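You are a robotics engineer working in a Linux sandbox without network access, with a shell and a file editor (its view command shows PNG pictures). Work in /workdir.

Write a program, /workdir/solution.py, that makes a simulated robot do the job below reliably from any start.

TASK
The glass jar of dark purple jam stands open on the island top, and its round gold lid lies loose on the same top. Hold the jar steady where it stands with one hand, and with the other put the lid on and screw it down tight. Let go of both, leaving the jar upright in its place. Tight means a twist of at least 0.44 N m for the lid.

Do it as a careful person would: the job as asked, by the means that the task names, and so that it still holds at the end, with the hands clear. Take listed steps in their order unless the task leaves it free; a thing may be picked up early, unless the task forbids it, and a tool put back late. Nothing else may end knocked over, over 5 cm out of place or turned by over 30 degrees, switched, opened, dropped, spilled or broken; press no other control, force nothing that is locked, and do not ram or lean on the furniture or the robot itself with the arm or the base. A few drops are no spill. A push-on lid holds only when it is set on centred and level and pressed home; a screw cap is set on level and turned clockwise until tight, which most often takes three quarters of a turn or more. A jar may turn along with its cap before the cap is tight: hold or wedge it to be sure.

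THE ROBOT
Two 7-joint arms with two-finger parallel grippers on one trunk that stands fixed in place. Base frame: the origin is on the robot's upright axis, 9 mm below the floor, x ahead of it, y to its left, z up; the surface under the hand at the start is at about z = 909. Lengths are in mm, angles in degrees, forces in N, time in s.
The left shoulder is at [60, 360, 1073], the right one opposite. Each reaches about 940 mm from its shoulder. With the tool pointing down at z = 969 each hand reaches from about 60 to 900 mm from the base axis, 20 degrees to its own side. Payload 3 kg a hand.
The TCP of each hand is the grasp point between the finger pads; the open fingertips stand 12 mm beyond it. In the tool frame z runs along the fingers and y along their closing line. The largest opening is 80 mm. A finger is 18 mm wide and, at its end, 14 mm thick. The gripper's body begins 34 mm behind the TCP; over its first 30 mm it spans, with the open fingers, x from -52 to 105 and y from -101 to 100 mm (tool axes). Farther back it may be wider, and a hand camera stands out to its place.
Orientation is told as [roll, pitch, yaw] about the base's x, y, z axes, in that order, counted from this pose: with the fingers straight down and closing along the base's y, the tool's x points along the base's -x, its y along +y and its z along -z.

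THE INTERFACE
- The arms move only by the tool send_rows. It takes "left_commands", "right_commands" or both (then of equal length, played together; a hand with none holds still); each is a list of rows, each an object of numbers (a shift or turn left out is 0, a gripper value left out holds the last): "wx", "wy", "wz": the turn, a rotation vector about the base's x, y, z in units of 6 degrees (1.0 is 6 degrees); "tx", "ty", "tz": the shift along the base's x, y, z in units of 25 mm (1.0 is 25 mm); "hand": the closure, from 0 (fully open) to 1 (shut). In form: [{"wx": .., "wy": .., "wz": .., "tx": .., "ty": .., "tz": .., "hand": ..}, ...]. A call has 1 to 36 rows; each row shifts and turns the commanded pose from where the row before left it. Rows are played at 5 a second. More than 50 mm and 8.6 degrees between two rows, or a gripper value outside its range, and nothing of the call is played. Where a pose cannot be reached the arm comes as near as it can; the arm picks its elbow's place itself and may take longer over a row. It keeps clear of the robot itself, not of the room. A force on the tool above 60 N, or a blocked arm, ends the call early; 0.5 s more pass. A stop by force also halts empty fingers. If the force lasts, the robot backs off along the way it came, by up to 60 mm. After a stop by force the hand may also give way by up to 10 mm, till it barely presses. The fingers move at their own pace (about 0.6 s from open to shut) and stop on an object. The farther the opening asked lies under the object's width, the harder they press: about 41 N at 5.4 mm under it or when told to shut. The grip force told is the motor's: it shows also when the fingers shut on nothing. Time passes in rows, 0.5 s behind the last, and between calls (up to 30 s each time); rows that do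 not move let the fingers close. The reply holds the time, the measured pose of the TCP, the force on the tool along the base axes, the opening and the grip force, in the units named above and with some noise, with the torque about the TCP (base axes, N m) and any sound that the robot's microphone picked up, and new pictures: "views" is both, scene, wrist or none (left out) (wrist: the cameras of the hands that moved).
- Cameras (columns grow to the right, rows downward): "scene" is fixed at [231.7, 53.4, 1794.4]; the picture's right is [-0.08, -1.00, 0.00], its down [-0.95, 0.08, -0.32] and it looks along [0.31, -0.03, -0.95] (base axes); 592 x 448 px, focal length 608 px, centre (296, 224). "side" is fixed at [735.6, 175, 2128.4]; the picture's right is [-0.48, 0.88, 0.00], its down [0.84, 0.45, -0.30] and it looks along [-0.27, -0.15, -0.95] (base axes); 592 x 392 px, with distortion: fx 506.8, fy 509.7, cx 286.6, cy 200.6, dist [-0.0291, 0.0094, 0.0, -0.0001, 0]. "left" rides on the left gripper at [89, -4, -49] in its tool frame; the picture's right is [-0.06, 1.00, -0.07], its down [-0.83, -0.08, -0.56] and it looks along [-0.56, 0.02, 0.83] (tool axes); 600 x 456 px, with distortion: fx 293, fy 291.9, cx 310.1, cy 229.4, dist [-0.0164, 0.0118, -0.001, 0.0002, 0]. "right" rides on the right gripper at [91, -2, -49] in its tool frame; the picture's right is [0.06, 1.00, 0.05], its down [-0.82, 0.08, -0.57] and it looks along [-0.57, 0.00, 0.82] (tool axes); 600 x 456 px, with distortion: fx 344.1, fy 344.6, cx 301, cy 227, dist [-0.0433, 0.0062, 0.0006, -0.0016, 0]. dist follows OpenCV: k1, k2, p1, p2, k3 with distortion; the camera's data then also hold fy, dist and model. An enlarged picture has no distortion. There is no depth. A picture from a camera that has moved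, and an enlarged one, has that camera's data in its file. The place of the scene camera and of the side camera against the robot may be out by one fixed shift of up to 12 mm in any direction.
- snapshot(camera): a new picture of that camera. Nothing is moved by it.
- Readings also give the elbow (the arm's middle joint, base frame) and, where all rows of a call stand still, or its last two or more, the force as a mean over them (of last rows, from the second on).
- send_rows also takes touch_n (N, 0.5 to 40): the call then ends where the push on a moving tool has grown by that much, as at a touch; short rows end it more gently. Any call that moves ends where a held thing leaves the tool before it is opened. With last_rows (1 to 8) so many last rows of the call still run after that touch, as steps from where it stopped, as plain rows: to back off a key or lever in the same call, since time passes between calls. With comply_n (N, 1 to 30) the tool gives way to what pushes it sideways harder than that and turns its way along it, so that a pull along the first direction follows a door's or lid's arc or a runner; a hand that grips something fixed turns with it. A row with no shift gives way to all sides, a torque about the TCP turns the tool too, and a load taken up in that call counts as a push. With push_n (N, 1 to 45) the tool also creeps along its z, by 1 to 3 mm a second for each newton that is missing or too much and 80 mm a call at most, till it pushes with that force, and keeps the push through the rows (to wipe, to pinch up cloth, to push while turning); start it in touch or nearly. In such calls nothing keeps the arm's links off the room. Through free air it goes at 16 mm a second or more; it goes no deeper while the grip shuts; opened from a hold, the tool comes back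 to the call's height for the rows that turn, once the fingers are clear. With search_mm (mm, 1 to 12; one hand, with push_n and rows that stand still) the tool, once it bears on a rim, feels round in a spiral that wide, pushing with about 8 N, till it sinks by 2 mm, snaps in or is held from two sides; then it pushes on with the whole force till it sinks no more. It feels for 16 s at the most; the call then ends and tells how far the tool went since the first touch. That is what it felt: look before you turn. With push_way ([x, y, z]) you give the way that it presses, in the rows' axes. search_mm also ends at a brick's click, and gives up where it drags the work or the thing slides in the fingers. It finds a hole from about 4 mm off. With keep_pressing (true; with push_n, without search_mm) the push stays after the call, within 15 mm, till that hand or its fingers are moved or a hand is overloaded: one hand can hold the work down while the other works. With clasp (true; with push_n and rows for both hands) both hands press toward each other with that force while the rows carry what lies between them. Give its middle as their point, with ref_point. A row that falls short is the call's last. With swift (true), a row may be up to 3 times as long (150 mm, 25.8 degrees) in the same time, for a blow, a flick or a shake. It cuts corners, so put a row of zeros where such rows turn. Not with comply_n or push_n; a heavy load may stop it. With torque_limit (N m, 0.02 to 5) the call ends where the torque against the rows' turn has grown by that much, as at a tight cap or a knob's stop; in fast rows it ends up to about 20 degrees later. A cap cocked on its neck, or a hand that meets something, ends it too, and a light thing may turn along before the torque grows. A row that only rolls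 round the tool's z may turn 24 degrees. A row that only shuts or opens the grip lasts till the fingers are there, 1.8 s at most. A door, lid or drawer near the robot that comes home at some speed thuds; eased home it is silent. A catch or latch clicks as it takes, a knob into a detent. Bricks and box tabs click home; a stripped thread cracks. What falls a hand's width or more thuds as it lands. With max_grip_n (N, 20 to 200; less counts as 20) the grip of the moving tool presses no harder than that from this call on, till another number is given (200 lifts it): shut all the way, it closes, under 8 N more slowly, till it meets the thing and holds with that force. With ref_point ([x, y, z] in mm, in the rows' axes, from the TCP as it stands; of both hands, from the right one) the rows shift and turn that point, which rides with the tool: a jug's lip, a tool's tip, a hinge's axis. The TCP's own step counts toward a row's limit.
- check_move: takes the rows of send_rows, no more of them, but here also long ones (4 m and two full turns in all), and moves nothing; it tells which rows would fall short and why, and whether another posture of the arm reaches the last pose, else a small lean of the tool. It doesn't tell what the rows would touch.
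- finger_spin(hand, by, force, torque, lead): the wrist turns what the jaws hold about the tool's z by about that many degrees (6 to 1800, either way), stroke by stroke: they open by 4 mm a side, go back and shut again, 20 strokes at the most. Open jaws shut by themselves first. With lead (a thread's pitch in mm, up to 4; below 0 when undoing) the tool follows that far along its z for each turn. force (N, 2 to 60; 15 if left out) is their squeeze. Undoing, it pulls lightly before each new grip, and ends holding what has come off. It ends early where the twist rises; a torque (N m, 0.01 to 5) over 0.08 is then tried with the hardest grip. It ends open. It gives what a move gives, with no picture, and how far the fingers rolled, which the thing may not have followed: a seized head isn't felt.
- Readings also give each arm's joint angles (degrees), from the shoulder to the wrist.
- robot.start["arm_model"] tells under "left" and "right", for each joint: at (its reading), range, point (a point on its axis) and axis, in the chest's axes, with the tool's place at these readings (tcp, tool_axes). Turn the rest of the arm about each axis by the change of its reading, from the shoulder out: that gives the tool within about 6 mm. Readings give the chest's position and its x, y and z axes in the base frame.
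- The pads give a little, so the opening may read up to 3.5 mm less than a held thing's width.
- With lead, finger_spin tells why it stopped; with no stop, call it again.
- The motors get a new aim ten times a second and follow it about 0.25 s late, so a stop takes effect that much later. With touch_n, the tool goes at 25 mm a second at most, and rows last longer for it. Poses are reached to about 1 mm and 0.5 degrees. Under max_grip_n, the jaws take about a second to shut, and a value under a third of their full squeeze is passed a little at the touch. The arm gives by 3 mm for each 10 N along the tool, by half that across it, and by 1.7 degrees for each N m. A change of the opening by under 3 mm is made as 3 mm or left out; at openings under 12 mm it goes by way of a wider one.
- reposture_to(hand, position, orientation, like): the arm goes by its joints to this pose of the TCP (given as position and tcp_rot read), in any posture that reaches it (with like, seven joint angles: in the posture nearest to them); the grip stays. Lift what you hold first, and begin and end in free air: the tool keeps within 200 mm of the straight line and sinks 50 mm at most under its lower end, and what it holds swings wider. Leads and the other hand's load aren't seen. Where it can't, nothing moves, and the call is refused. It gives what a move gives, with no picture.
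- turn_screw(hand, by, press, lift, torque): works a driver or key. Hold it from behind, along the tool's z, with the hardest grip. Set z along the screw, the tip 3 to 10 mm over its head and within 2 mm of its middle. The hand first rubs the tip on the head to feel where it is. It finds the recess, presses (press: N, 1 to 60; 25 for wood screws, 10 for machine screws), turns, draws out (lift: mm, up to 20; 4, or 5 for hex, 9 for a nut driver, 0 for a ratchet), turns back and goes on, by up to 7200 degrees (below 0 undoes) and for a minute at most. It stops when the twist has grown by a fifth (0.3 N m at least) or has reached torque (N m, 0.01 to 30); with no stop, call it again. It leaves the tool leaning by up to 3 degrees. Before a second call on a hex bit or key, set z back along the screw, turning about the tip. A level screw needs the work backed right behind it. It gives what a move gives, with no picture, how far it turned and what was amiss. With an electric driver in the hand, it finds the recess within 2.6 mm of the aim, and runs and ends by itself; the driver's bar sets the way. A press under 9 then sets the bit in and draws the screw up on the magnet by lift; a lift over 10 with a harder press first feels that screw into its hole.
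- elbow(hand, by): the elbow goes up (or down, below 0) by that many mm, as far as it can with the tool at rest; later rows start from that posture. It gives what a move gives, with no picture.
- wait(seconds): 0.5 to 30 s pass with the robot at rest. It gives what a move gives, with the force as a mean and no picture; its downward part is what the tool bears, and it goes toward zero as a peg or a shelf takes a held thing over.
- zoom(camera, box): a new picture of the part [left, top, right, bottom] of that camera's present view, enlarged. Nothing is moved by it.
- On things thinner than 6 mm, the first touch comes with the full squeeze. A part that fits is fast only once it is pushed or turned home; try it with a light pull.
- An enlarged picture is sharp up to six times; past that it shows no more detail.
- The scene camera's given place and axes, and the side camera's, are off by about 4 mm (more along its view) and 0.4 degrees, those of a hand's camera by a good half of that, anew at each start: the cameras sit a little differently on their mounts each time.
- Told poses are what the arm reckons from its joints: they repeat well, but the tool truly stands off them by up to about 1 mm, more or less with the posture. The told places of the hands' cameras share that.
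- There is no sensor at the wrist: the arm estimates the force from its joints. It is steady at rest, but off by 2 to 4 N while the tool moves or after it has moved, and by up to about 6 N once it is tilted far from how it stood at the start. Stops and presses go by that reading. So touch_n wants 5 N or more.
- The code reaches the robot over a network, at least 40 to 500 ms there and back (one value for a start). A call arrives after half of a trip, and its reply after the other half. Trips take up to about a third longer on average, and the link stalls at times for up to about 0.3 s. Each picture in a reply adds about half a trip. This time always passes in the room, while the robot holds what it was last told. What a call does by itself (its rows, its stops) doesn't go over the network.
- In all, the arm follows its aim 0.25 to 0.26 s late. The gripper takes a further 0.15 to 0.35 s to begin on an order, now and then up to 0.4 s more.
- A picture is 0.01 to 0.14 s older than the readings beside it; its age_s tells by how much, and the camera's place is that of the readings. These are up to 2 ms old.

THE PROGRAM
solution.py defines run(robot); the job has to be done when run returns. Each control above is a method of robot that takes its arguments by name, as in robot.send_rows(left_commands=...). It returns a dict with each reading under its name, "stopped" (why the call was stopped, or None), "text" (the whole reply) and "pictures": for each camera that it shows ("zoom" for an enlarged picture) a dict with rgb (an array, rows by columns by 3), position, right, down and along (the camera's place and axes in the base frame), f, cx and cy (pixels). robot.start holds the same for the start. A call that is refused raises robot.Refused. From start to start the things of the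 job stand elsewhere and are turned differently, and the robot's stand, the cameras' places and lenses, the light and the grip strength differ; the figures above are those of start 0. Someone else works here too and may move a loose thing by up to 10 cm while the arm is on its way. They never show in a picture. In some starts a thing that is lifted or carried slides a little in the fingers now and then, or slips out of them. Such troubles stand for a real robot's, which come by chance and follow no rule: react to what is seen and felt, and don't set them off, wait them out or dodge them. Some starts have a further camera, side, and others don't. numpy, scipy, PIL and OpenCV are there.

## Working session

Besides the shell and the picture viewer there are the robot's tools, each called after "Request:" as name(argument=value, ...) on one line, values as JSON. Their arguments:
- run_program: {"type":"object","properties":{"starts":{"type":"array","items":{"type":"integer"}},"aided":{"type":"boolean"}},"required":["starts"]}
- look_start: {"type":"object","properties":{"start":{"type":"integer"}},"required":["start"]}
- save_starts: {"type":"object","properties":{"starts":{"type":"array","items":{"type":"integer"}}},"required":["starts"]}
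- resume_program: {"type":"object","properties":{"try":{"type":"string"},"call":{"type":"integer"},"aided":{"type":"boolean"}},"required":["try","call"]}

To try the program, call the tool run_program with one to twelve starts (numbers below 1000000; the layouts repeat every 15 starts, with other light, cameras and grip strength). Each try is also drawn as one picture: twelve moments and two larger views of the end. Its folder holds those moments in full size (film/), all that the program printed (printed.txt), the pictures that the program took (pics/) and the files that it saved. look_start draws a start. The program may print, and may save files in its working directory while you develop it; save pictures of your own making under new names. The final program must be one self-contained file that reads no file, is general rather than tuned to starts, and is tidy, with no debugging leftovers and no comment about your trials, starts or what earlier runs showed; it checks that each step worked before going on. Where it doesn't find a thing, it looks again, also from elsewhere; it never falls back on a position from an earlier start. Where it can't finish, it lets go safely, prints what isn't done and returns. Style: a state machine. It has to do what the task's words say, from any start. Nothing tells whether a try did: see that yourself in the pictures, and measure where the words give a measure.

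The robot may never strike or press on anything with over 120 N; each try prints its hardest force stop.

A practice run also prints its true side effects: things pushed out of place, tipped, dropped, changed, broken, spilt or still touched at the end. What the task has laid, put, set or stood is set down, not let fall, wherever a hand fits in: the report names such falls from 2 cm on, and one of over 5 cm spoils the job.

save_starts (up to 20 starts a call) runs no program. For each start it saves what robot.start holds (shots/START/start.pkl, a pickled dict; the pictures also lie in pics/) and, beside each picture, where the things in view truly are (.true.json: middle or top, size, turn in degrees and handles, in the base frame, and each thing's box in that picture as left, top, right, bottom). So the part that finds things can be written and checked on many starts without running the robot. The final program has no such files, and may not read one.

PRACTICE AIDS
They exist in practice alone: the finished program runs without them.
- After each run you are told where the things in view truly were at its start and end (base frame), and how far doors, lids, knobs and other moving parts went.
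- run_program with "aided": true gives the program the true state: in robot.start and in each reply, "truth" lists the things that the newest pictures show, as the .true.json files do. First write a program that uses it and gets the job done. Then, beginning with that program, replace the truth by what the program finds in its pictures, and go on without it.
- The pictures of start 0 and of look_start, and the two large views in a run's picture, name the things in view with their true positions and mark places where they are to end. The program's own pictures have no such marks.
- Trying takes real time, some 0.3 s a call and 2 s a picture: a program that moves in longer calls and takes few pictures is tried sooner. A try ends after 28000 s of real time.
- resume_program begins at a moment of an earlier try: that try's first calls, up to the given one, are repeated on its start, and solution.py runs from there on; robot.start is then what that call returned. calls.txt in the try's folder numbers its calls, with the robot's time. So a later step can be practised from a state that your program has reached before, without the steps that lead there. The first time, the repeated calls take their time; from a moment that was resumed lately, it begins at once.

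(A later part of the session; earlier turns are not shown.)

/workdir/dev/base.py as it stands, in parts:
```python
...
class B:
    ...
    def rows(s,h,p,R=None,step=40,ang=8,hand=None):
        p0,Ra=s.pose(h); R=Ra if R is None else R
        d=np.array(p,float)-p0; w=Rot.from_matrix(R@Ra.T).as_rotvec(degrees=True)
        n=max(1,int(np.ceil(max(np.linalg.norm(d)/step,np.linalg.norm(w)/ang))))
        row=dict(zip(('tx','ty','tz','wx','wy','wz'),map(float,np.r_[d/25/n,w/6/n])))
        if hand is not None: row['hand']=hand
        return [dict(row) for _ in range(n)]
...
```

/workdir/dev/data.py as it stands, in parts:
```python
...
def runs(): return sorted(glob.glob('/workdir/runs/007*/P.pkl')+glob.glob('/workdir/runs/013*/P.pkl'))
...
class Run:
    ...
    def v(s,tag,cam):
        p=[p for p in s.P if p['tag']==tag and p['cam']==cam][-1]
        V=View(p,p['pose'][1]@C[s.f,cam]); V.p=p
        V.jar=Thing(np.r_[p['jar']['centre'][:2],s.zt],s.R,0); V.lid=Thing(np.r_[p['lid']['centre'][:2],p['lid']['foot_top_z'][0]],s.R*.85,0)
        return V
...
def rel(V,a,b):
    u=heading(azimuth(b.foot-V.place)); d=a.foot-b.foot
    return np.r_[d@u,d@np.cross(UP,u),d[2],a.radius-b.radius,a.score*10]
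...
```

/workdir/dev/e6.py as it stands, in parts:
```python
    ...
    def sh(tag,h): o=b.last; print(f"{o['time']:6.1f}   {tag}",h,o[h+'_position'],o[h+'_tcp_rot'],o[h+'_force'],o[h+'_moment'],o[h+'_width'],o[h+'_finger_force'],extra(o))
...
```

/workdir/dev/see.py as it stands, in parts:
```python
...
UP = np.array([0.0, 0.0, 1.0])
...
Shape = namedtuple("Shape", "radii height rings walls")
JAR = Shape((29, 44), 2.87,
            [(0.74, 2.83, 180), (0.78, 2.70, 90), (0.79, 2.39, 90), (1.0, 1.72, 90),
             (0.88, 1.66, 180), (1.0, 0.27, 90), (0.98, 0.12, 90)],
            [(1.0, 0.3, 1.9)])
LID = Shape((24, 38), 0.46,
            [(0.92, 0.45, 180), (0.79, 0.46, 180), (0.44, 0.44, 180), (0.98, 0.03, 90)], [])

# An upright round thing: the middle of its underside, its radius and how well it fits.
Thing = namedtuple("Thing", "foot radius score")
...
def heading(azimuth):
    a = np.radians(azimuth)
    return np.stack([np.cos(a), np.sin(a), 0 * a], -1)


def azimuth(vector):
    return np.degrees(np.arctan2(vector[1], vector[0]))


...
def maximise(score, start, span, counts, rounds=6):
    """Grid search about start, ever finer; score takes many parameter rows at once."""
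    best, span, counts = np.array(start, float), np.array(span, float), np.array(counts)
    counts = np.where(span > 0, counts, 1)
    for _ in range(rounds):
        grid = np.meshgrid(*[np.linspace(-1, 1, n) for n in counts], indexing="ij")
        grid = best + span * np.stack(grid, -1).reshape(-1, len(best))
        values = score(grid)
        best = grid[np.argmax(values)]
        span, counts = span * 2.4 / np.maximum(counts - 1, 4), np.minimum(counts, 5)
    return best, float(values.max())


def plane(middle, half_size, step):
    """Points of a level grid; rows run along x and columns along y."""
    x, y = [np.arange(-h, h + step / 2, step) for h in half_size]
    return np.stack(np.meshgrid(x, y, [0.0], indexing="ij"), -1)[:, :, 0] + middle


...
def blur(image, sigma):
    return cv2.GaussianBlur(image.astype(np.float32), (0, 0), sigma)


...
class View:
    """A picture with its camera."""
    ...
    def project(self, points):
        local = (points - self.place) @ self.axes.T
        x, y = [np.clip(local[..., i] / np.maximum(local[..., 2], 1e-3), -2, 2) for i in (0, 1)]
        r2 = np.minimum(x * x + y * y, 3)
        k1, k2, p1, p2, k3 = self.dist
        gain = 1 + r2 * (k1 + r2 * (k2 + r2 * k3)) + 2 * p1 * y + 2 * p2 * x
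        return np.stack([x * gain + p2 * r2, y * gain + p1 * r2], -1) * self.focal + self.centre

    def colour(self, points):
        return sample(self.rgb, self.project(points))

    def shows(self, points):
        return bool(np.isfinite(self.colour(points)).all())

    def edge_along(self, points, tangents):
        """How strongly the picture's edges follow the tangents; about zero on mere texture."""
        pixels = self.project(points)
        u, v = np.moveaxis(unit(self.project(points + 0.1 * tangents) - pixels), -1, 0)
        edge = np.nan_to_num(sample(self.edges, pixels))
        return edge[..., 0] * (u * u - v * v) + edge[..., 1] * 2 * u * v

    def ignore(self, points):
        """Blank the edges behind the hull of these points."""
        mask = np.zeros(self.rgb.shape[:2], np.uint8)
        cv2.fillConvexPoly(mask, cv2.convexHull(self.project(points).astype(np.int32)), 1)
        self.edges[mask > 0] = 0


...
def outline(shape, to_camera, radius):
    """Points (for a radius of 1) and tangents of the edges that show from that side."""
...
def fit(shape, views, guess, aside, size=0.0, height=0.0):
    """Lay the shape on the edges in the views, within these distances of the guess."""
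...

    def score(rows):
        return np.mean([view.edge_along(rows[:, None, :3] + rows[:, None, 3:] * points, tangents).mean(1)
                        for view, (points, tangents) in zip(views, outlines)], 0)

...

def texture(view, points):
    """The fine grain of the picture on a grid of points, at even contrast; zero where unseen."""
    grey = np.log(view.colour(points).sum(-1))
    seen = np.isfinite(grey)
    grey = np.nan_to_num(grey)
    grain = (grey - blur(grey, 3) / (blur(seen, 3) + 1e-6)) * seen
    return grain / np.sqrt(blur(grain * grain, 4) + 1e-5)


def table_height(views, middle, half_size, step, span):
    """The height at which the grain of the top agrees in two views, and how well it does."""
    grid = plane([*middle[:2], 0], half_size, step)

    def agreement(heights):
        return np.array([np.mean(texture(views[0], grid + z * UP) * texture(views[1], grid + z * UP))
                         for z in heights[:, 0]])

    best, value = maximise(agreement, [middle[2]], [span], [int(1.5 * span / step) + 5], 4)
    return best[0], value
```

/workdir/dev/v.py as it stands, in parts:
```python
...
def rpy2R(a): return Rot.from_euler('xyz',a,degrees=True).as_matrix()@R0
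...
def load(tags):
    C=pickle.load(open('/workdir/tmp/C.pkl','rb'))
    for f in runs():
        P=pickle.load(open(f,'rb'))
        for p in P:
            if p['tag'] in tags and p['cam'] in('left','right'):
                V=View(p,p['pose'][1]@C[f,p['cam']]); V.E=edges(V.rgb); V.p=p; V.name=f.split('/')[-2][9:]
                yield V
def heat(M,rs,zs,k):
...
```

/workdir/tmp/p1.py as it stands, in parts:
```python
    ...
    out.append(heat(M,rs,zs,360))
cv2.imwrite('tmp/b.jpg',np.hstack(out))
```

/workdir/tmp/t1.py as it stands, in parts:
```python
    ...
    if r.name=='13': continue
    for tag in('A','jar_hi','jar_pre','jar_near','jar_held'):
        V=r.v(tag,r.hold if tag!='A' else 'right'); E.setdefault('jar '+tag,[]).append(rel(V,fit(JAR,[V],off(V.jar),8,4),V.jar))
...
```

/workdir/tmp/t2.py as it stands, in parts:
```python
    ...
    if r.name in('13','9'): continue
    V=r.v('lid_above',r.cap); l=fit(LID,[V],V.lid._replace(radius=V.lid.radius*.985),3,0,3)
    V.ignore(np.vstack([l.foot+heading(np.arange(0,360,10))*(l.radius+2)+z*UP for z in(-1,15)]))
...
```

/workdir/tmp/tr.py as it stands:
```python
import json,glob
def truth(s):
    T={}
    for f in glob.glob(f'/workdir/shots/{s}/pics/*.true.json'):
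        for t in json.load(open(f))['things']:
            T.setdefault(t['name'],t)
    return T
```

View /workdir/tmp/a.jpg

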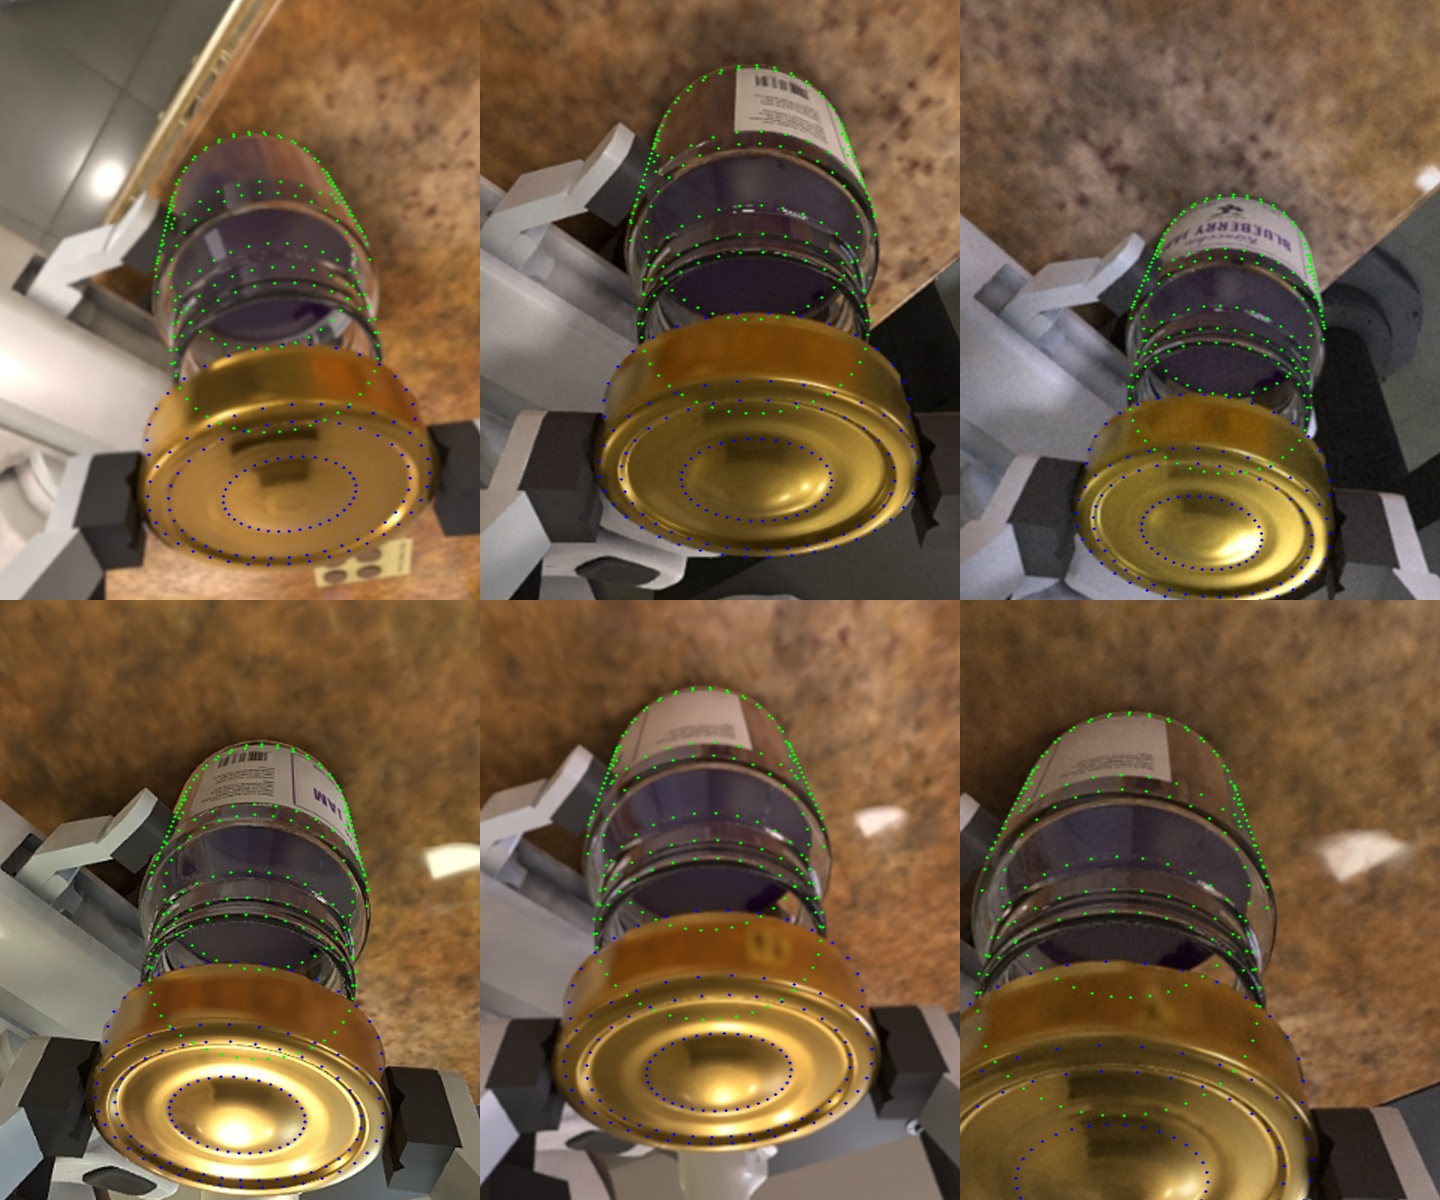

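```bash
cd /workdir && cat > tmp/t3.py <<'E'
import sys;sys.path.insert(0,'dev')
from data import *
from v import heat
G=[];GL=[]
for f in runs():
    r=Run(f)
    GL.append([r.v(t,r.cap) for t in('lid_hi','lid_mid','lid_lo')])
    if r.name in('13',): continue
    V=r.v('lid_above',r.cap); l=V.lid
    if r.name!='9': V.ignore(np.vstack([l.foot+heading(np.arange(0,360,10))*(l.radius+2)+z*UP for z in(-1,15)]))
    G.append([r.v(t,r.hold) for t in('jar_hi','jar_pre','jar_near')]); G.append([r.v('jar_held',r.hold),V])
def ringscore(V,t,g,arc):
    a=azimuth(V.place-t.foot)+np.arange(5-arc,arc,10.)
    return V.edge_along(t.foot+t.radius*(g[:,:1,None]*heading(a)+g[:,1:,None]*UP),heading(a+90)).mean(-1)
np.set_printoptions(precision=2)
for name,sh,GG in(('jar',JAR._replace(rings=JAR.rings+[(.96,2.05,90)]),G),('lid',LID._replace(rings=[(.93,.44,180),(.8,.43,180),(.44,.41,180),(.98,.02,90)]),GL)):
  for it in range(3):
    T=[fit(sh,g,getattr(g[0],name),4,0,2) for g in GG]
    e=np.array([rel(g[0],t,getattr(g[0],name)) for g,t in zip(GG,T)])
    for k in range(2 if name=='jar' else 1): print(name,k,e[k::2 if name=='jar' else 1].mean(0),e[k::2 if name=='jar' else 1].std(0))
    T=[t._replace(foot=t.foot-UP*e[:,2].mean()) for t in T]
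    rings=[]
    for r,z,arc in sh.rings:
        b,s=maximise(lambda q:np.mean([ringscore(V,t,q,arc) for g,t in zip(GG,T) for V in g],0),[r,z],[.03,.04],[7,7],3); rings.append((round(b[0],3),round(b[1],3),arc)); print('(%.3f,%.3f,%d) %.2f'%(*b,arc,s),end='; ')
    print(); sh=sh._replace(rings=rings)
rs=np.linspace(.3,1.1,81); zs=np.linspace(-.1,.6,71); q=np.stack(np.meshgrid(rs,zs),-1).reshape(-1,2)
cv2.imwrite('tmp/b.jpg',np.hstack([heat(np.mean([ringscore(g[i],t,q,180) for g,t in zip(GG,T)],0).reshape(71,81),rs,zs,450) for i in range(3)]))
E
time python tmp/t3.py
```

```text
jar 0 [-0.61  0.16  0.21  0.    5.98] [0.72 0.7  1.31 0.   0.56]
jar 1 [-0.46  0.03  0.75  0.    4.43] [0.65 0.49 1.25 0.   0.43]
(0.738,2.843,180) 0.63; (0.772,2.703,90) 0.59; (0.786,2.399,90) 0.52; (0.990,1.723,90) 0.64; (0.929,1.647,180) 0.37; (1.010,0.310,90) 0.63; (1.000,0.186,90) 0.58; (0.960,2.041,90) 0.52; 
jar 0 [-0.65  0.14 -0.17  0.    6.43] [0.65 0.71 1.28 0.   0.61]
jar 1 [-0.42 -0.04  0.46  0.    4.49] [0.63 0.64 1.37 0.   0.48]
(0.738,2.848,180) 0.63; (0.768,2.703,90) 0.59; (0.786,2.402,90) 0.53; (0.988,1.723,90) 0.65; (0.945,1.665,180) 0.39; (1.010,0.315,90) 0.63; (1.000,0.199,90) 0.58; (0.960,2.041,90) 0.51; 
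jar 0 [-0.6   0.14 -0.38  0.    6.46] [0.65 0.72 1.22 0.   0.62]
jar 1 [-0.41  0.07  0.35  0.    4.51] [0.65 0.57 1.58 0.   0.51]
(0.738,2.848,180) 0.63; (0.768,2.698,90) 0.58; (0.786,2.402,90) 0.53; (0.988,1.723,90) 0.65; (0.949,1.670,180) 0.40; (1.010,0.315,90) 0.63; (1.000,0.199,90) 0.58; (0.960,2.041,90) 0.52; 
lid 0 [0.08 0.31 0.64 0.   5.9 ] [0.93 0.61 1.2  0.   1.42]
(0.936,0.453,180) 0.75; (0.751,0.461,180) 0.64; (0.454,0.441,180) 0.54; (0.966,0.029,90) 0.43; 
lid 0 [-0.18  0.47  0.02  0.    6.5 ] [0.62 0.54 0.7  0.   1.84]
(0.944,0.456,180) 0.78; (0.751,0.461,180) 0.72; (0.454,0.441,180) 0.56; (0.970,0.058,90) 0.46; 
lid 0 [-0.03  0.46 -0.14  0.    6.55] [0.59 0.55 0.7  0.   1.82]
(0.944,0.451,180) 0.78; (0.753,0.453,180) 0.72; (0.454,0.436,180) 0.56; (0.970,0.049,90) 0.46; 
real	0m13.077s
user	0m12.437s
sys	0m0.936s
```

View /workdir/tmp/b.jpg

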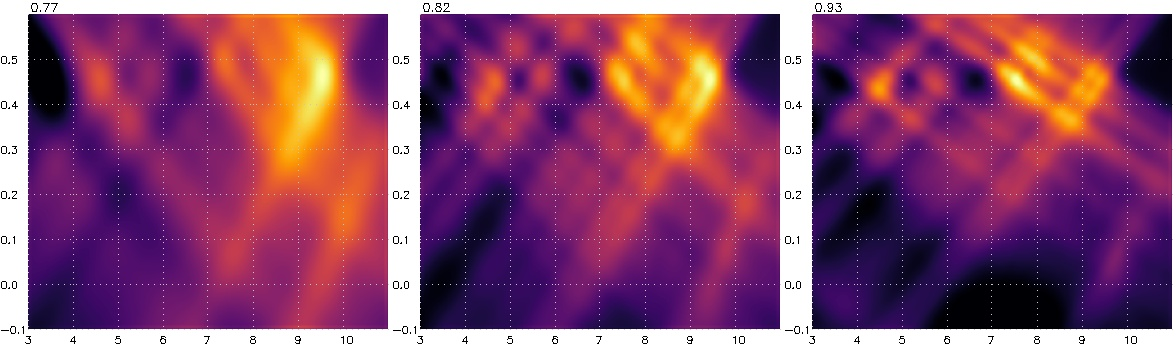

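```bash
cd /workdir && python - <<'E'
s=open('dev/see.py').read()
a=s.index('JAR = Shape'); b=s.index('# An upright')
s=s[:a]+'''JAR = Shape((29, 44), 2.87,
            [(0.738, 2.845, 180), (0.77, 2.70, 90), (0.786, 2.40, 90), (0.96, 2.04, 90),
             (0.99, 1.72, 90), (0.92, 1.655, 180), (1.01, 0.31, 90), (1.0, 0.18, 90)],
            [(1.0, 0.3, 1.9)])
LID = Shape((24, 38), 0.46,
            [(0.945, 0.452, 180), (0.752, 0.453, 180), (0.454, 0.437, 180), (0.975, 0.05, 90)], [])

'''+s[b:]
s=s.replace('''        return np.array([np.mean(texture(views[0], grid + z * UP) * texture(views[1], grid + z * UP))
                         for z in heights[:, 0]])
''','''        return np.array([match(views, grid + z * UP).mean() for z in heights[:, 0]])
''').replace('def table_height','''def match(views, points):
    """The product of two views' grain on a grid, allowing for a small error across their baseline."""
    first, second = [texture(view, points) for view in views]
    across = int(np.argmin(np.abs(views[0].place - views[1].place)[:2]))
    return max((first * np.roll(second, k, across) for k in range(-2, 3)), key=np.mean)


def table_height''')
s+='''

def peaks(values, grid, count):
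    """The grid points of the highest local maxima."""
    tops = np.argwhere((values >= cv2.dilate(values, np.ones((21, 21)))) & (values > 0.02))
    order = np.argsort(-values[tuple(tops.T)])[:count]
    return grid[tuple(tops[order].T)]


def fit_any_size(shape, views, foot, aside):
    low, high = shape.radii
    return fit(shape, views, Thing(foot, (low + high) / 2, 0), aside, (high - low) / 2)


def jars_in(view, grid):
    """Jars at dark purple patches over the grid."""
    red, green, blue = np.moveaxis(np.log(view.colour(grid + 60 * UP)), -1, 0)
    purple, cool = red + blue - 2 * green, blue - green
    jam = np.minimum(purple - np.nanmedian(purple), cool + 0.1)
    jam = np.clip(jam / 0.3, 0, 1) * (green < np.nanmedian(green))
    return [fit_any_size(JAR, [view], foot, 24) for foot in peaks(blur(np.nan_to_num(jam), 8), grid, 4)]


def lids_in(view, grid):
    """Golden things with the lid's rings on the grid."""
    top = grid + 14 * UP
    x, y = np.mgrid[-20:21, -20:21] * (grid[1, 0, 0] - grid[0, 0, 0])
    r2 = x * x + y * y + 1e-9
    ring = (r2 > 18 ** 2) & (r2 < 36 ** 2)
    rounds = sum(cv2.filter2D(view.edge_along(top, heading(angle)), -1, wave * ring / r2 / ring.sum())
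                 for angle, wave in ((0, y * y - x * x), (45, -2 * x * y)))
    red, green, blue = np.moveaxis(np.nan_to_num(view.colour(top)), -1, 0)
    golden = blur((green > 1.2 * blue) & (red > 0.9 * green), 7) > 0.6
    return [fit_any_size(LID, [view], foot, 9) for foot in peaks(rounds * golden, grid, 4)]
'''
open('dev/see.py','w').write(s)
E
cat > tmp/t4.py <<'E'
import sys;sys.path.insert(0,'dev');sys.path.insert(0,'tmp')
from data import *
from tr import truth
from v import rpy2R
SEG,A=pickle.load(open('tmp/seg.pkl','rb'))
def allviews():
    for s in range(40):
        o=pickle.load(open(f'shots/{s}/start.pkl','rb')); T=truth(s); j,l=T['blueberry jam jar'],T['lid']; zt=j['foot_top_z'][0]; R=j['size'][2]/2.866
        for i,h in enumerate(('left','right')):
            V=View(o['pictures'][h],rpy2R(o[h+'_tcp_rot'])@A[2*s+i]); V.p=o['pictures'][h]; V.jar=Thing(np.r_[j['centre'][:2],zt],R,0); V.lid=Thing(np.r_[l['centre'][:2],zt],R*.85,0); V.n=f'{s}start{h[0]}'
            yield V
    for f in runs():
        r=Run(f)
        for t in 'AB':
            for h in('left','right'): V=r.v(t,h); V.n=r.name+t+h[0]; yield V
if __name__=='__main__':
  S={'jar':([],[]),'lid':([],[])}
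  for V in allviews():
    g=plane([640,0,V.jar.foot[2]+3],(310,700),2)
    for n,fn,sh in(('jar',jars_in,JAR),('lid',lids_in,LID)):
        t=getattr(V,n); c=fn(V,g); vis=V.shows(t.foot+outline(sh,V.place-t.foot,t.radius)[0]*t.radius)
        d=lambda q:np.hypot(*(q.foot-t.foot)[:2])
        if vis: S[n][0].append((round(max([q.score for q in c if d(q)<13],default=0),2),V.n))
        b=max([q for q in c if d(q)>45],key=lambda q:q.score,default=None)
        if b: S[n][1].append((round(b.score,2),V.n,b.foot[:2].astype(int).tolist(),int(b.radius)))
  for n,(a,b) in S.items(): print(n,len(a),'true',sorted(a)[:14],'median',np.median([x[0] for x in a]),'\n false',sorted(b)[::-1][:10])
E
time python tmp/t4.py
```

```text
jar 106 true [(0, '38startr'), (0, '5Br'), (0, '8Ar'), (0, '8Br'), (0, '8startr'), (0.3, '12Bl'), (0.33, '0Bl'), (0.34, '17Bl'), (0.36, '0Al'), (0.37, '7Ar'), (0.38, '22startr'), (0.38, '7startr'), (0.4, '15Bl'), (0.4, '7Al')] median 0.605 
 false [(0.6, '9Br', [852, -503], 25), (0.52, '28startr', [790, -648], 20), (0.51, '17Ar', [845, -532], 25), (0.46, '7Ar', [857, -689], 25), (0.46, '15startr', [767, -671], 21), (0.42, '10Br', [928, -649], 25), (0.41, '26startr', [752, -622], 25), (0.41, '19startl', [920, 338], 45), (0.41, '14Al', [984, -185], 35), (0.41, '13Br', [704, -526], 26)]
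lid 120 true [(0.33, '12startl'), (0.33, '3Al'), (0.34, '0Bl'), (0.35, '0Al'), (0.36, '17Al'), (0.37, '0startl'), (0.37, '10Bl'), (0.37, '27startl'), (0.37, '39startl'), (0.37, '3startl'), (0.37, '4Al'), (0.38, '10startl'), (0.38, '9Bl'), (0.38, '9startl')] median 0.48 
 false [(0.85, '12Br', [713, -128], 17), (0.81, '10Br', [706, -37], 18), (0.8, '6Bl', [809, -200], 14), (0.8, '1Bl', [871, -413], 14), (0.79, '14Ar', [746, 89], 20), (0.78, '1Br', [800, -202], 14), (0.77, '6startl', [835, -184], 14), (0.74, '17Ar', [700, 173], 20), (0.74, '16Br', [749, -20], 20), (0.74, '16Bl', [797, -189], 14)]
real	0m39.815s
user	0m39.483s
sys	0m1.686s
```

```bash
cd /workdir && cat > tmp/t5.py <<'E'
import sys;sys.path.insert(0,'dev');sys.path.insert(0,'tmp')
from t4 import *
ims=[];rows=[]
for V in allviews():
    t=getattr(V,sys.argv[1]); sh=JAR if sys.argv[1]=='jar' else LID
    if V.n in sys.argv[2].split(','):
        u=V.project(t.foot+UP*t.radius*sh.height/2); im=cv2.resize(cv2.getRectSubPix(V.p['rgb'],(130,130),tuple(map(float,u))),None,fx=2,fy=2,interpolation=cv2.INTER_CUBIC)[...,::-1].copy(); cv2.putText(im,V.n,(2,12),0,.45,(0,255,255)); ims.append(im)
ims+=[ims[0]*0]*(-len(ims)%5)
cv2.imwrite('tmp/'+sys.argv[3],np.vstack([np.hstack(ims[i:i+5]) for i in range(0,len(ims),5)]))
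E
python tmp/t5.py jar 38startr,5Br,8Ar,8Br,8startr,12Bl,0Bl,0Al,7Ar,22startr a.jpg; python tmp/t5.py lid 12startl,3Al,0Bl,0Al,17Al,0startl,10Bl,27startl,39startl,3startl b.jpg; python -c "
import cv2,numpy as np;cv2.imwrite('tmp/a.jpg',np.vstack([cv2.imread('tmp/a.jpg'),cv2.imread('tmp/b.jpg')]))"
```

```text
(no output)
```

View /workdir/tmp/a.jpg

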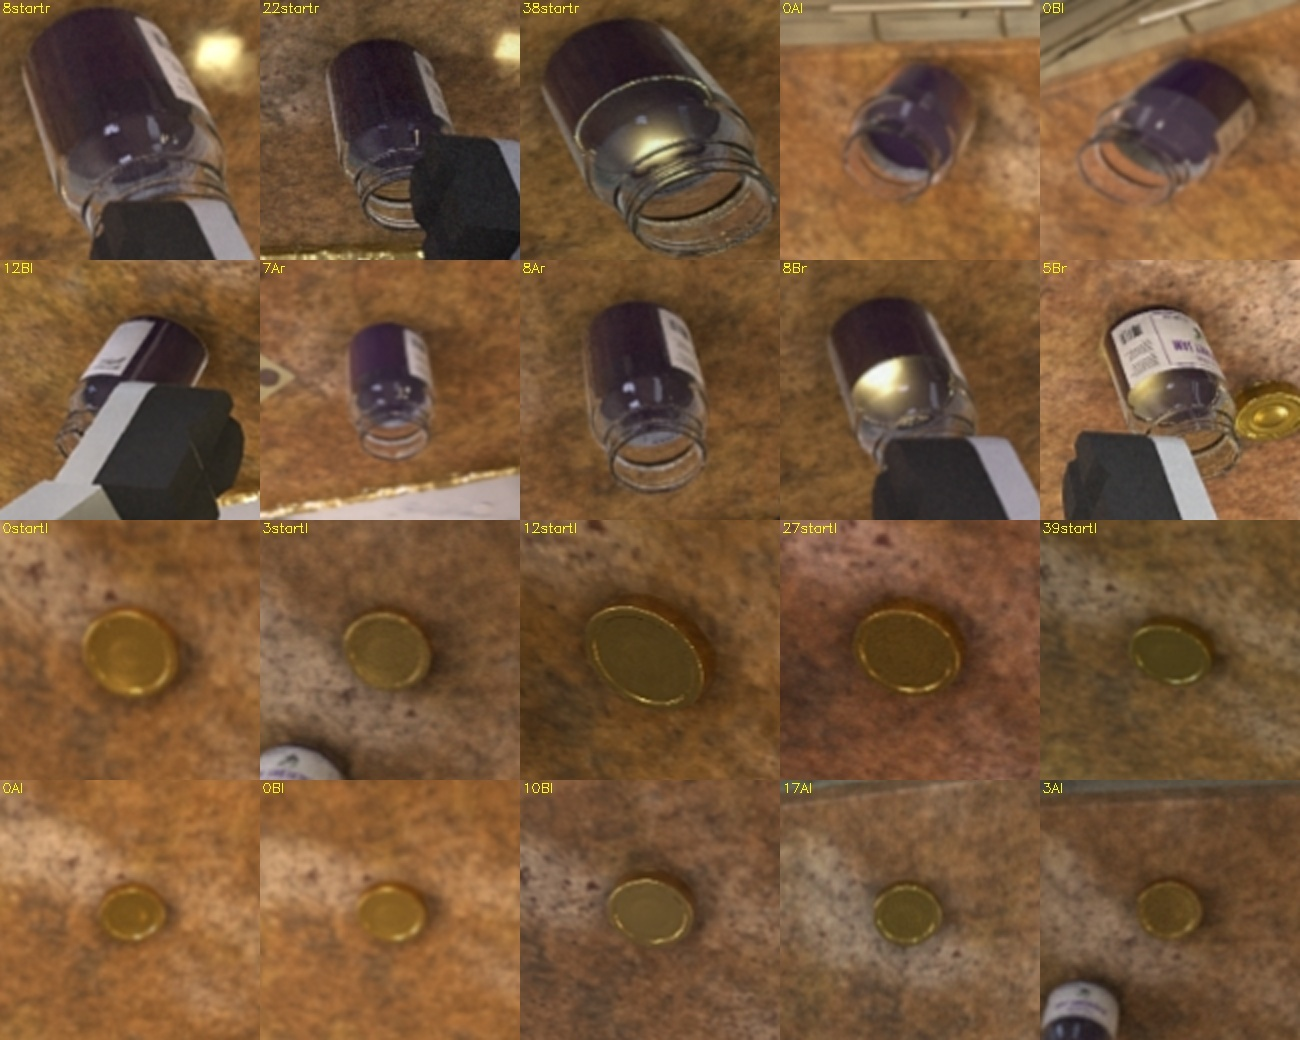

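```bash
cd /workdir && python - <<'E'
s=open('dev/see.py').read()
s=s.replace('''    counts = np.where(span > 0, counts, 1)
''','''    counts, low, high = np.where(span > 0, counts, 1), best - span, best + span
''').replace('grid = best + span * np.stack(grid, -1).reshape(-1, len(best))','grid = np.clip(best + span * np.stack(grid, -1).reshape(-1, len(best)), low, high)')
a=s.index('    def score(rows):'); b=s.index('def texture')
s=s[:a]+'''    def strengths(rows):
        return np.hstack([view.edge_along(rows[:, None, :3] + rows[:, None, 3:] * points, tangents)
                          for view, (points, tangents) in zip(views, outlines)])

    span = np.array([aside, aside, height, size])
    step = min(np.linalg.norm(view.place - guess.foot) for view in views) / 150
    counts = np.maximum(2 * np.ceil(span / step).astype(int) + 1, 5)
    best, _ = maximise(lambda rows: strengths(rows).mean(1), [*guess.foot, guess.radius], span, counts)
    return Thing(best[:3], best[3], float(np.clip(strengths(best[None]) / 0.3, -1, 1).mean()))


'''+s[b:]
s=s.replace('''    return [fit_any_size(JAR, [view], foot, 24) for foot in peaks(blur(np.nan_to_num(jam), 8), grid, 4)]''','''    return [fit_any_size(JAR, [view], foot + beyond * heading(azimuth(foot - view.place)), 18)
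            for foot in peaks(blur(np.nan_to_num(jam), 8), grid, 4) for beyond in (0, 32)]''')
open('dev/see.py','w').write(s)
E
time python tmp/t4.py
```

```text
jar 106 true [(0, '5Br'), (0, '8Br'), (0.31, '12Bl'), (0.36, '8Bl'), (0.39, '17Bl'), (0.39, '7Bl'), (0.44, '22startr'), (0.48, '0Bl'), (0.48, '7Br'), (0.53, '7Al'), (0.61, '5Bl'), (0.62, '7Ar'), (0.63, '8startr'), (0.64, '8Ar')] median 0.76 
 false [(0.58, '9Br', [852, -505], 29), (0.5, '26startr', [780, -637], 29), (0.46, '8Br', [658, -94], 32), (0.46, '25startr', [873, 121], 32), (0.46, '17Ar', [851, -535], 29), (0.45, '2startr', [894, -578], 30), (0.45, '19startr', [938, -555], 32), (0.45, '15startr', [709, -589], 29), (0.45, '14Ar', [946, -509], 32), (0.44, '7Br', [949, -505], 29)]
lid 120 true [(0.59, '12startl'), (0.61, '10Bl'), (0.63, '27startl'), (0.64, '39startl'), (0.64, '3Al'), (0.64, '3startl'), (0.65, '0startl'), (0.65, '19startl'), (0.65, '37startl'), (0.65, '7Bl'), (0.67, '12Bl'), (0.67, '30startl'), (0.67, '34startl'), (0.68, '0Bl')] median 0.775 
 false [(0.98, '10Al', [447, 354], 24), (0.96, '11Al', [499, 346], 24), (0.95, '14Ar', [744, 89], 24), (0.94, '28startl', [637, 362], 24), (0.93, '16Br', [747, -21], 24), (0.93, '13Al', [507, 371], 24), (0.91, '7Ar', [700, 101], 24), (0.91, '17Ar', [698, 172], 24), (0.91, '15Br', [738, -62], 24), (0.89, '17Br', [722, 1], 24)]
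real	0m48.688s
user	0m48.703s
sys	0m1.395s
```

```bash
cd /workdir && cat >> dev/see.py <<'E'


def search(shape, propose, views, grid):
    """The things of that shape that at least two of the views agree on, best first."""
    found = []
    for thing in [thing for view in views for thing in propose(view, grid) if thing.score > 0.4]:
        ranked = sorted(views, key=lambda view: -fit(shape, [view], thing, 8).score)
        thing = fit(shape, ranked[:2], thing, 8, 3, 8)
        if shape.radii[0] < thing.radius < shape.radii[1] and thing.score > 0.3:
            found.append(thing)
    return sorted(found, key=lambda thing: -thing.score)
E
cat > tmp/t6.py <<'E'
import sys;sys.path.insert(0,'dev');sys.path.insert(0,'tmp')
from t4 import *
S={'jar':([],[]),'lid':([],[])}; TT=[]
it=allviews()
for V in it:
    W=next(it); vs=[V,W]
    z,q=table_height(vs,[680,0,920],(240,330),3,180); TT.append((round(float(q),2),V.n,round(z-V.jar.foot[2])))
    g=plane([640,0,z],(310,700),2)
    for n,fn,sh in(('jar',jars_in,JAR),('lid',lids_in,LID)):
        t=getattr(V,n); c=search(sh,fn,vs,g); vis=sum(v.shows(t.foot+outline(sh,v.place-t.foot,t.radius)[0]*t.radius) for v in vs)
        d=lambda q:np.hypot(*(q.foot-t.foot)[:2])
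        if vis==2 or 'A' in V.n: S[n][0].append((round(max([q.score for q in c if d(q)<13],default=0),2),V.n,vis))
        b=max([q for q in c if d(q)>45],key=lambda q:q.score,default=None)
        if b: S[n][1].append((round(b.score,2),V.n,b.foot[:2].astype(int).tolist(),int(b.radius)))
for n,(a,b) in S.items(): print(n,len(a),'true',sorted(a)[:12],'median',np.median([x[0] for x in a]),'\n false',sorted(b)[::-1][:10])
print(sorted(TT)[:12],sorted(TT,key=lambda t:-abs(t[2]))[:10])
E
time python tmp/t6.py
```

```text
jar 36 true [(0.4, '8Bl', 2), (0.43, '11Al', 1), (0.43, '7Bl', 2), (0.44, '12Bl', 2), (0.51, '17Bl', 2), (0.58, '7Al', 2), (0.59, '17Al', 2), (0.64, '5Bl', 2), (0.65, '16Al', 1), (0.66, '7startl', 2), (0.67, '17startl', 2), (0.67, '8Al', 2)] median 0.73 
 false [(0.31, '14Al', [940, 173], 39), (0.3, '0Al', [954, -167], 35)]
lid 44 true [(0.72, '10startl', 2), (0.73, '17Al', 2), (0.75, '25startl', 2), (0.75, '3Al', 2), (0.75, '5Bl', 2), (0.77, '10Bl', 2), (0.77, '11Al', 2), (0.77, '13Al', 2), (0.77, '15Al', 2), (0.77, '16Al', 2), (0.77, '1Al', 2), (0.77, '2Al', 2)] median 0.81 
 false [(0.64, '3Al', [897, 168], 29), (0.62, '4Al', [895, 29], 28), (0.62, '16Al', [811, -362], 24), (0.62, '11Al', [928, 24], 27), (0.6, '2Al', [898, 222], 28), (0.59, '0Al', [869, 126], 27), (0.57, '9Al', [821, -237], 26), (0.57, '1Al', [896, 100], 28), (0.55, '13Al', [911, 50], 27), (0.54, '17Al', [904, 170], 31)]
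[(0.06, '12startl', 0), (0.06, '27startl', 0), (0.07, '23startl', 1), (0.09, '38startl', -2), (0.15, '31startl', -1), (0.16, '18startl', 2), (0.16, '33startl', 1), (0.19, '37startl', 2), (0.2, '10Bl', -1), (0.2, '13startl', 4), (0.2, '39startl', -1), (0.21, '29startl', -1)] [(0.59, '13Al', 9), (0.65, '0Al', 7), (0.6, '3Al', 7), (0.48, '17Al', 6), (0.2, '13startl', 4), (0.35, '17startl', 4), (0.31, '19startl', -4), (0.65, '1Al', 4), (0.41, '13Bl', 4), (0.55, '5Al', -4)]
real	3m46.812s
user	3m46.564s
sys	0m4.386s
```

```bash
cd /workdir && cat > tmp/t7.py <<'E'
import sys;sys.path.insert(0,'dev');sys.path.insert(0,'tmp')
from data import *
ims=[]
for f in runs():
    r=Run(f)
    if r.name not in('0','4','11','12','13','9'): continue
    vs=[r.v('A',h) for h in('left','right')]
    z,q=table_height(vs,[680,0,920],(240,330),3,180); print(r.name,z-r.zt,q)
    g=plane([640,0,z],(310,700),3)
    m=blur(match(vs,g),3)
    o=np.nan_to_num(np.nanmean([v.colour(g) for v in vs],0)).astype(np.uint8)[...,::-1]
    mm=cv2.applyColorMap((np.clip(m,0,1)*255).astype(np.uint8),cv2.COLORMAP_VIRIDIS); mm[m<.25]=0
    ims.append(np.hstack([o[::-1,::-1],mm[::-1,::-1]]))
cv2.imwrite('tmp/a.jpg',np.vstack(ims))
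E
python tmp/t7.py 2>&1 | grep -v -i warn
```

```text
  o=np.nan_to_num(np.nanmean([v.colour(g) for v in vs],0)).astype(np.uint8)[...,::-1]
0 7.170212765957444 0.6523865461349487
11 -0.530212765957458 0.5911503434181213
12 -1.2995744680852113 0.49280932545661926
13 8.72340425531911 0.5923444032669067
4 2.550638297872297 0.6240341663360596
9 2.804255319148865 0.6380248665809631
```

View /workdir/tmp/a.jpg

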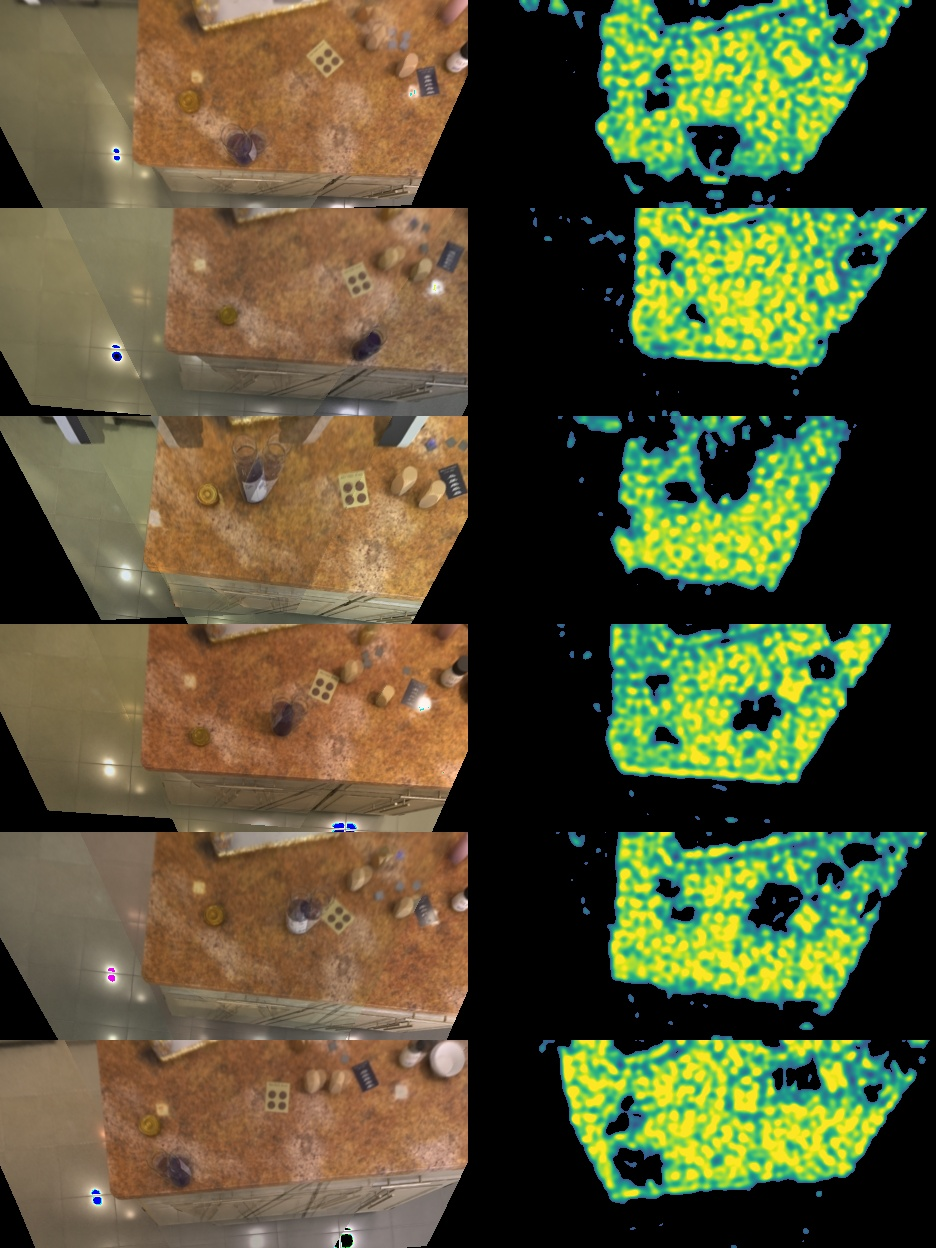

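```bash
cd /workdir && python -c "
import pickle
o=pickle.load(open('shots/0/start.pkl','rb'))
for h in('left','right'): print(h,o['arm_model'][h]['range'],o['arm_model'][h]['at'],o['arm_model'][h]['point'][1])
print([k for k in o])
"; grep -h -i -A2 "check" runs/00[2-6]*/printed.txt | head -8 | cut -c1-400; head -5 runs/013_start9/calls.txt | cut -c1-300; grep -E "   at|jar_hi|jar_pre|wait" runs/013_start13/printed.txt | cut -c1-200
```

```text
left [[-164.0, 164.0], [-99.0, 99.0], [-164.0, 164.0], [6.0, 174.0], [-164.0, 164.0], [-33.0, 179.0], [-209.0, 119.0]] [6.5, -5.27, 5.02, 98.2, 0.47, 87.04, 11.52] [60.0, 360.0, 0.0]
right [[-164.0, 164.0], [-99.0, 99.0], [-164.0, 164.0], [6.0, 174.0], [-164.0, 164.0], [-33.0, 179.0], [-209.0, 119.0]] [18.66, -9.15, 4.9, 116.46, 0.79, 72.61, 23.24] [60.0, -360.0, 0.0]
['stopped', 'text', 'time', 'left_position', 'left_tcp_rot', 'left_force', 'left_moment', 'left_width', 'left_finger_force', 'left_joint angles', 'left_elbow', 'right_position', 'right_tcp_rot', 'right_force', 'right_moment', 'right_width', 'right_finger_force', 'right_joint angles', 'right_elbow', 'chest position', 'chest axes', 'pictures', 'arm_model']
1 2.4 s send_rows
2 2.4 s snapshot
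3 2.5 s snapshot
4 4.3 s send_rows
5 4.3 s snapshot
  33.2   wait right [625.4, 7.1, 986.0] [-0.1, -0.3, 78.7] [-1.8, 0.5, 0.3] [-0.05, -0.2, 0.08] 0.0 32.0 ['heard: thud', 'stopped in row 4 (right hand): the held thing left the tool; the commanded pos
  33.2 lid_wait right lid [632.0, 36.0, 857.0] 0 -92.0 | jar [649.0, -149.0, 898.0] 95.0 0
  38.4 jar_hi left lid [632.0, 36.0, 857.0] 0 -92.0 | jar [649.0, -149.0, 898.0] 95.0 0
  40.4 jar_pre left lid [632.0, 36.0, 857.0] 0 -92.0 | jar [649.0, -149.0, 898.0] 95.0 0
  44.4   at left [627.7, 23.0, 1056.4] [-40.2, 86.2, 46.6] [-16.0, 30.1, 16.0] [-0.34, 1.07, -1.69] 80.1 0.7 []
```

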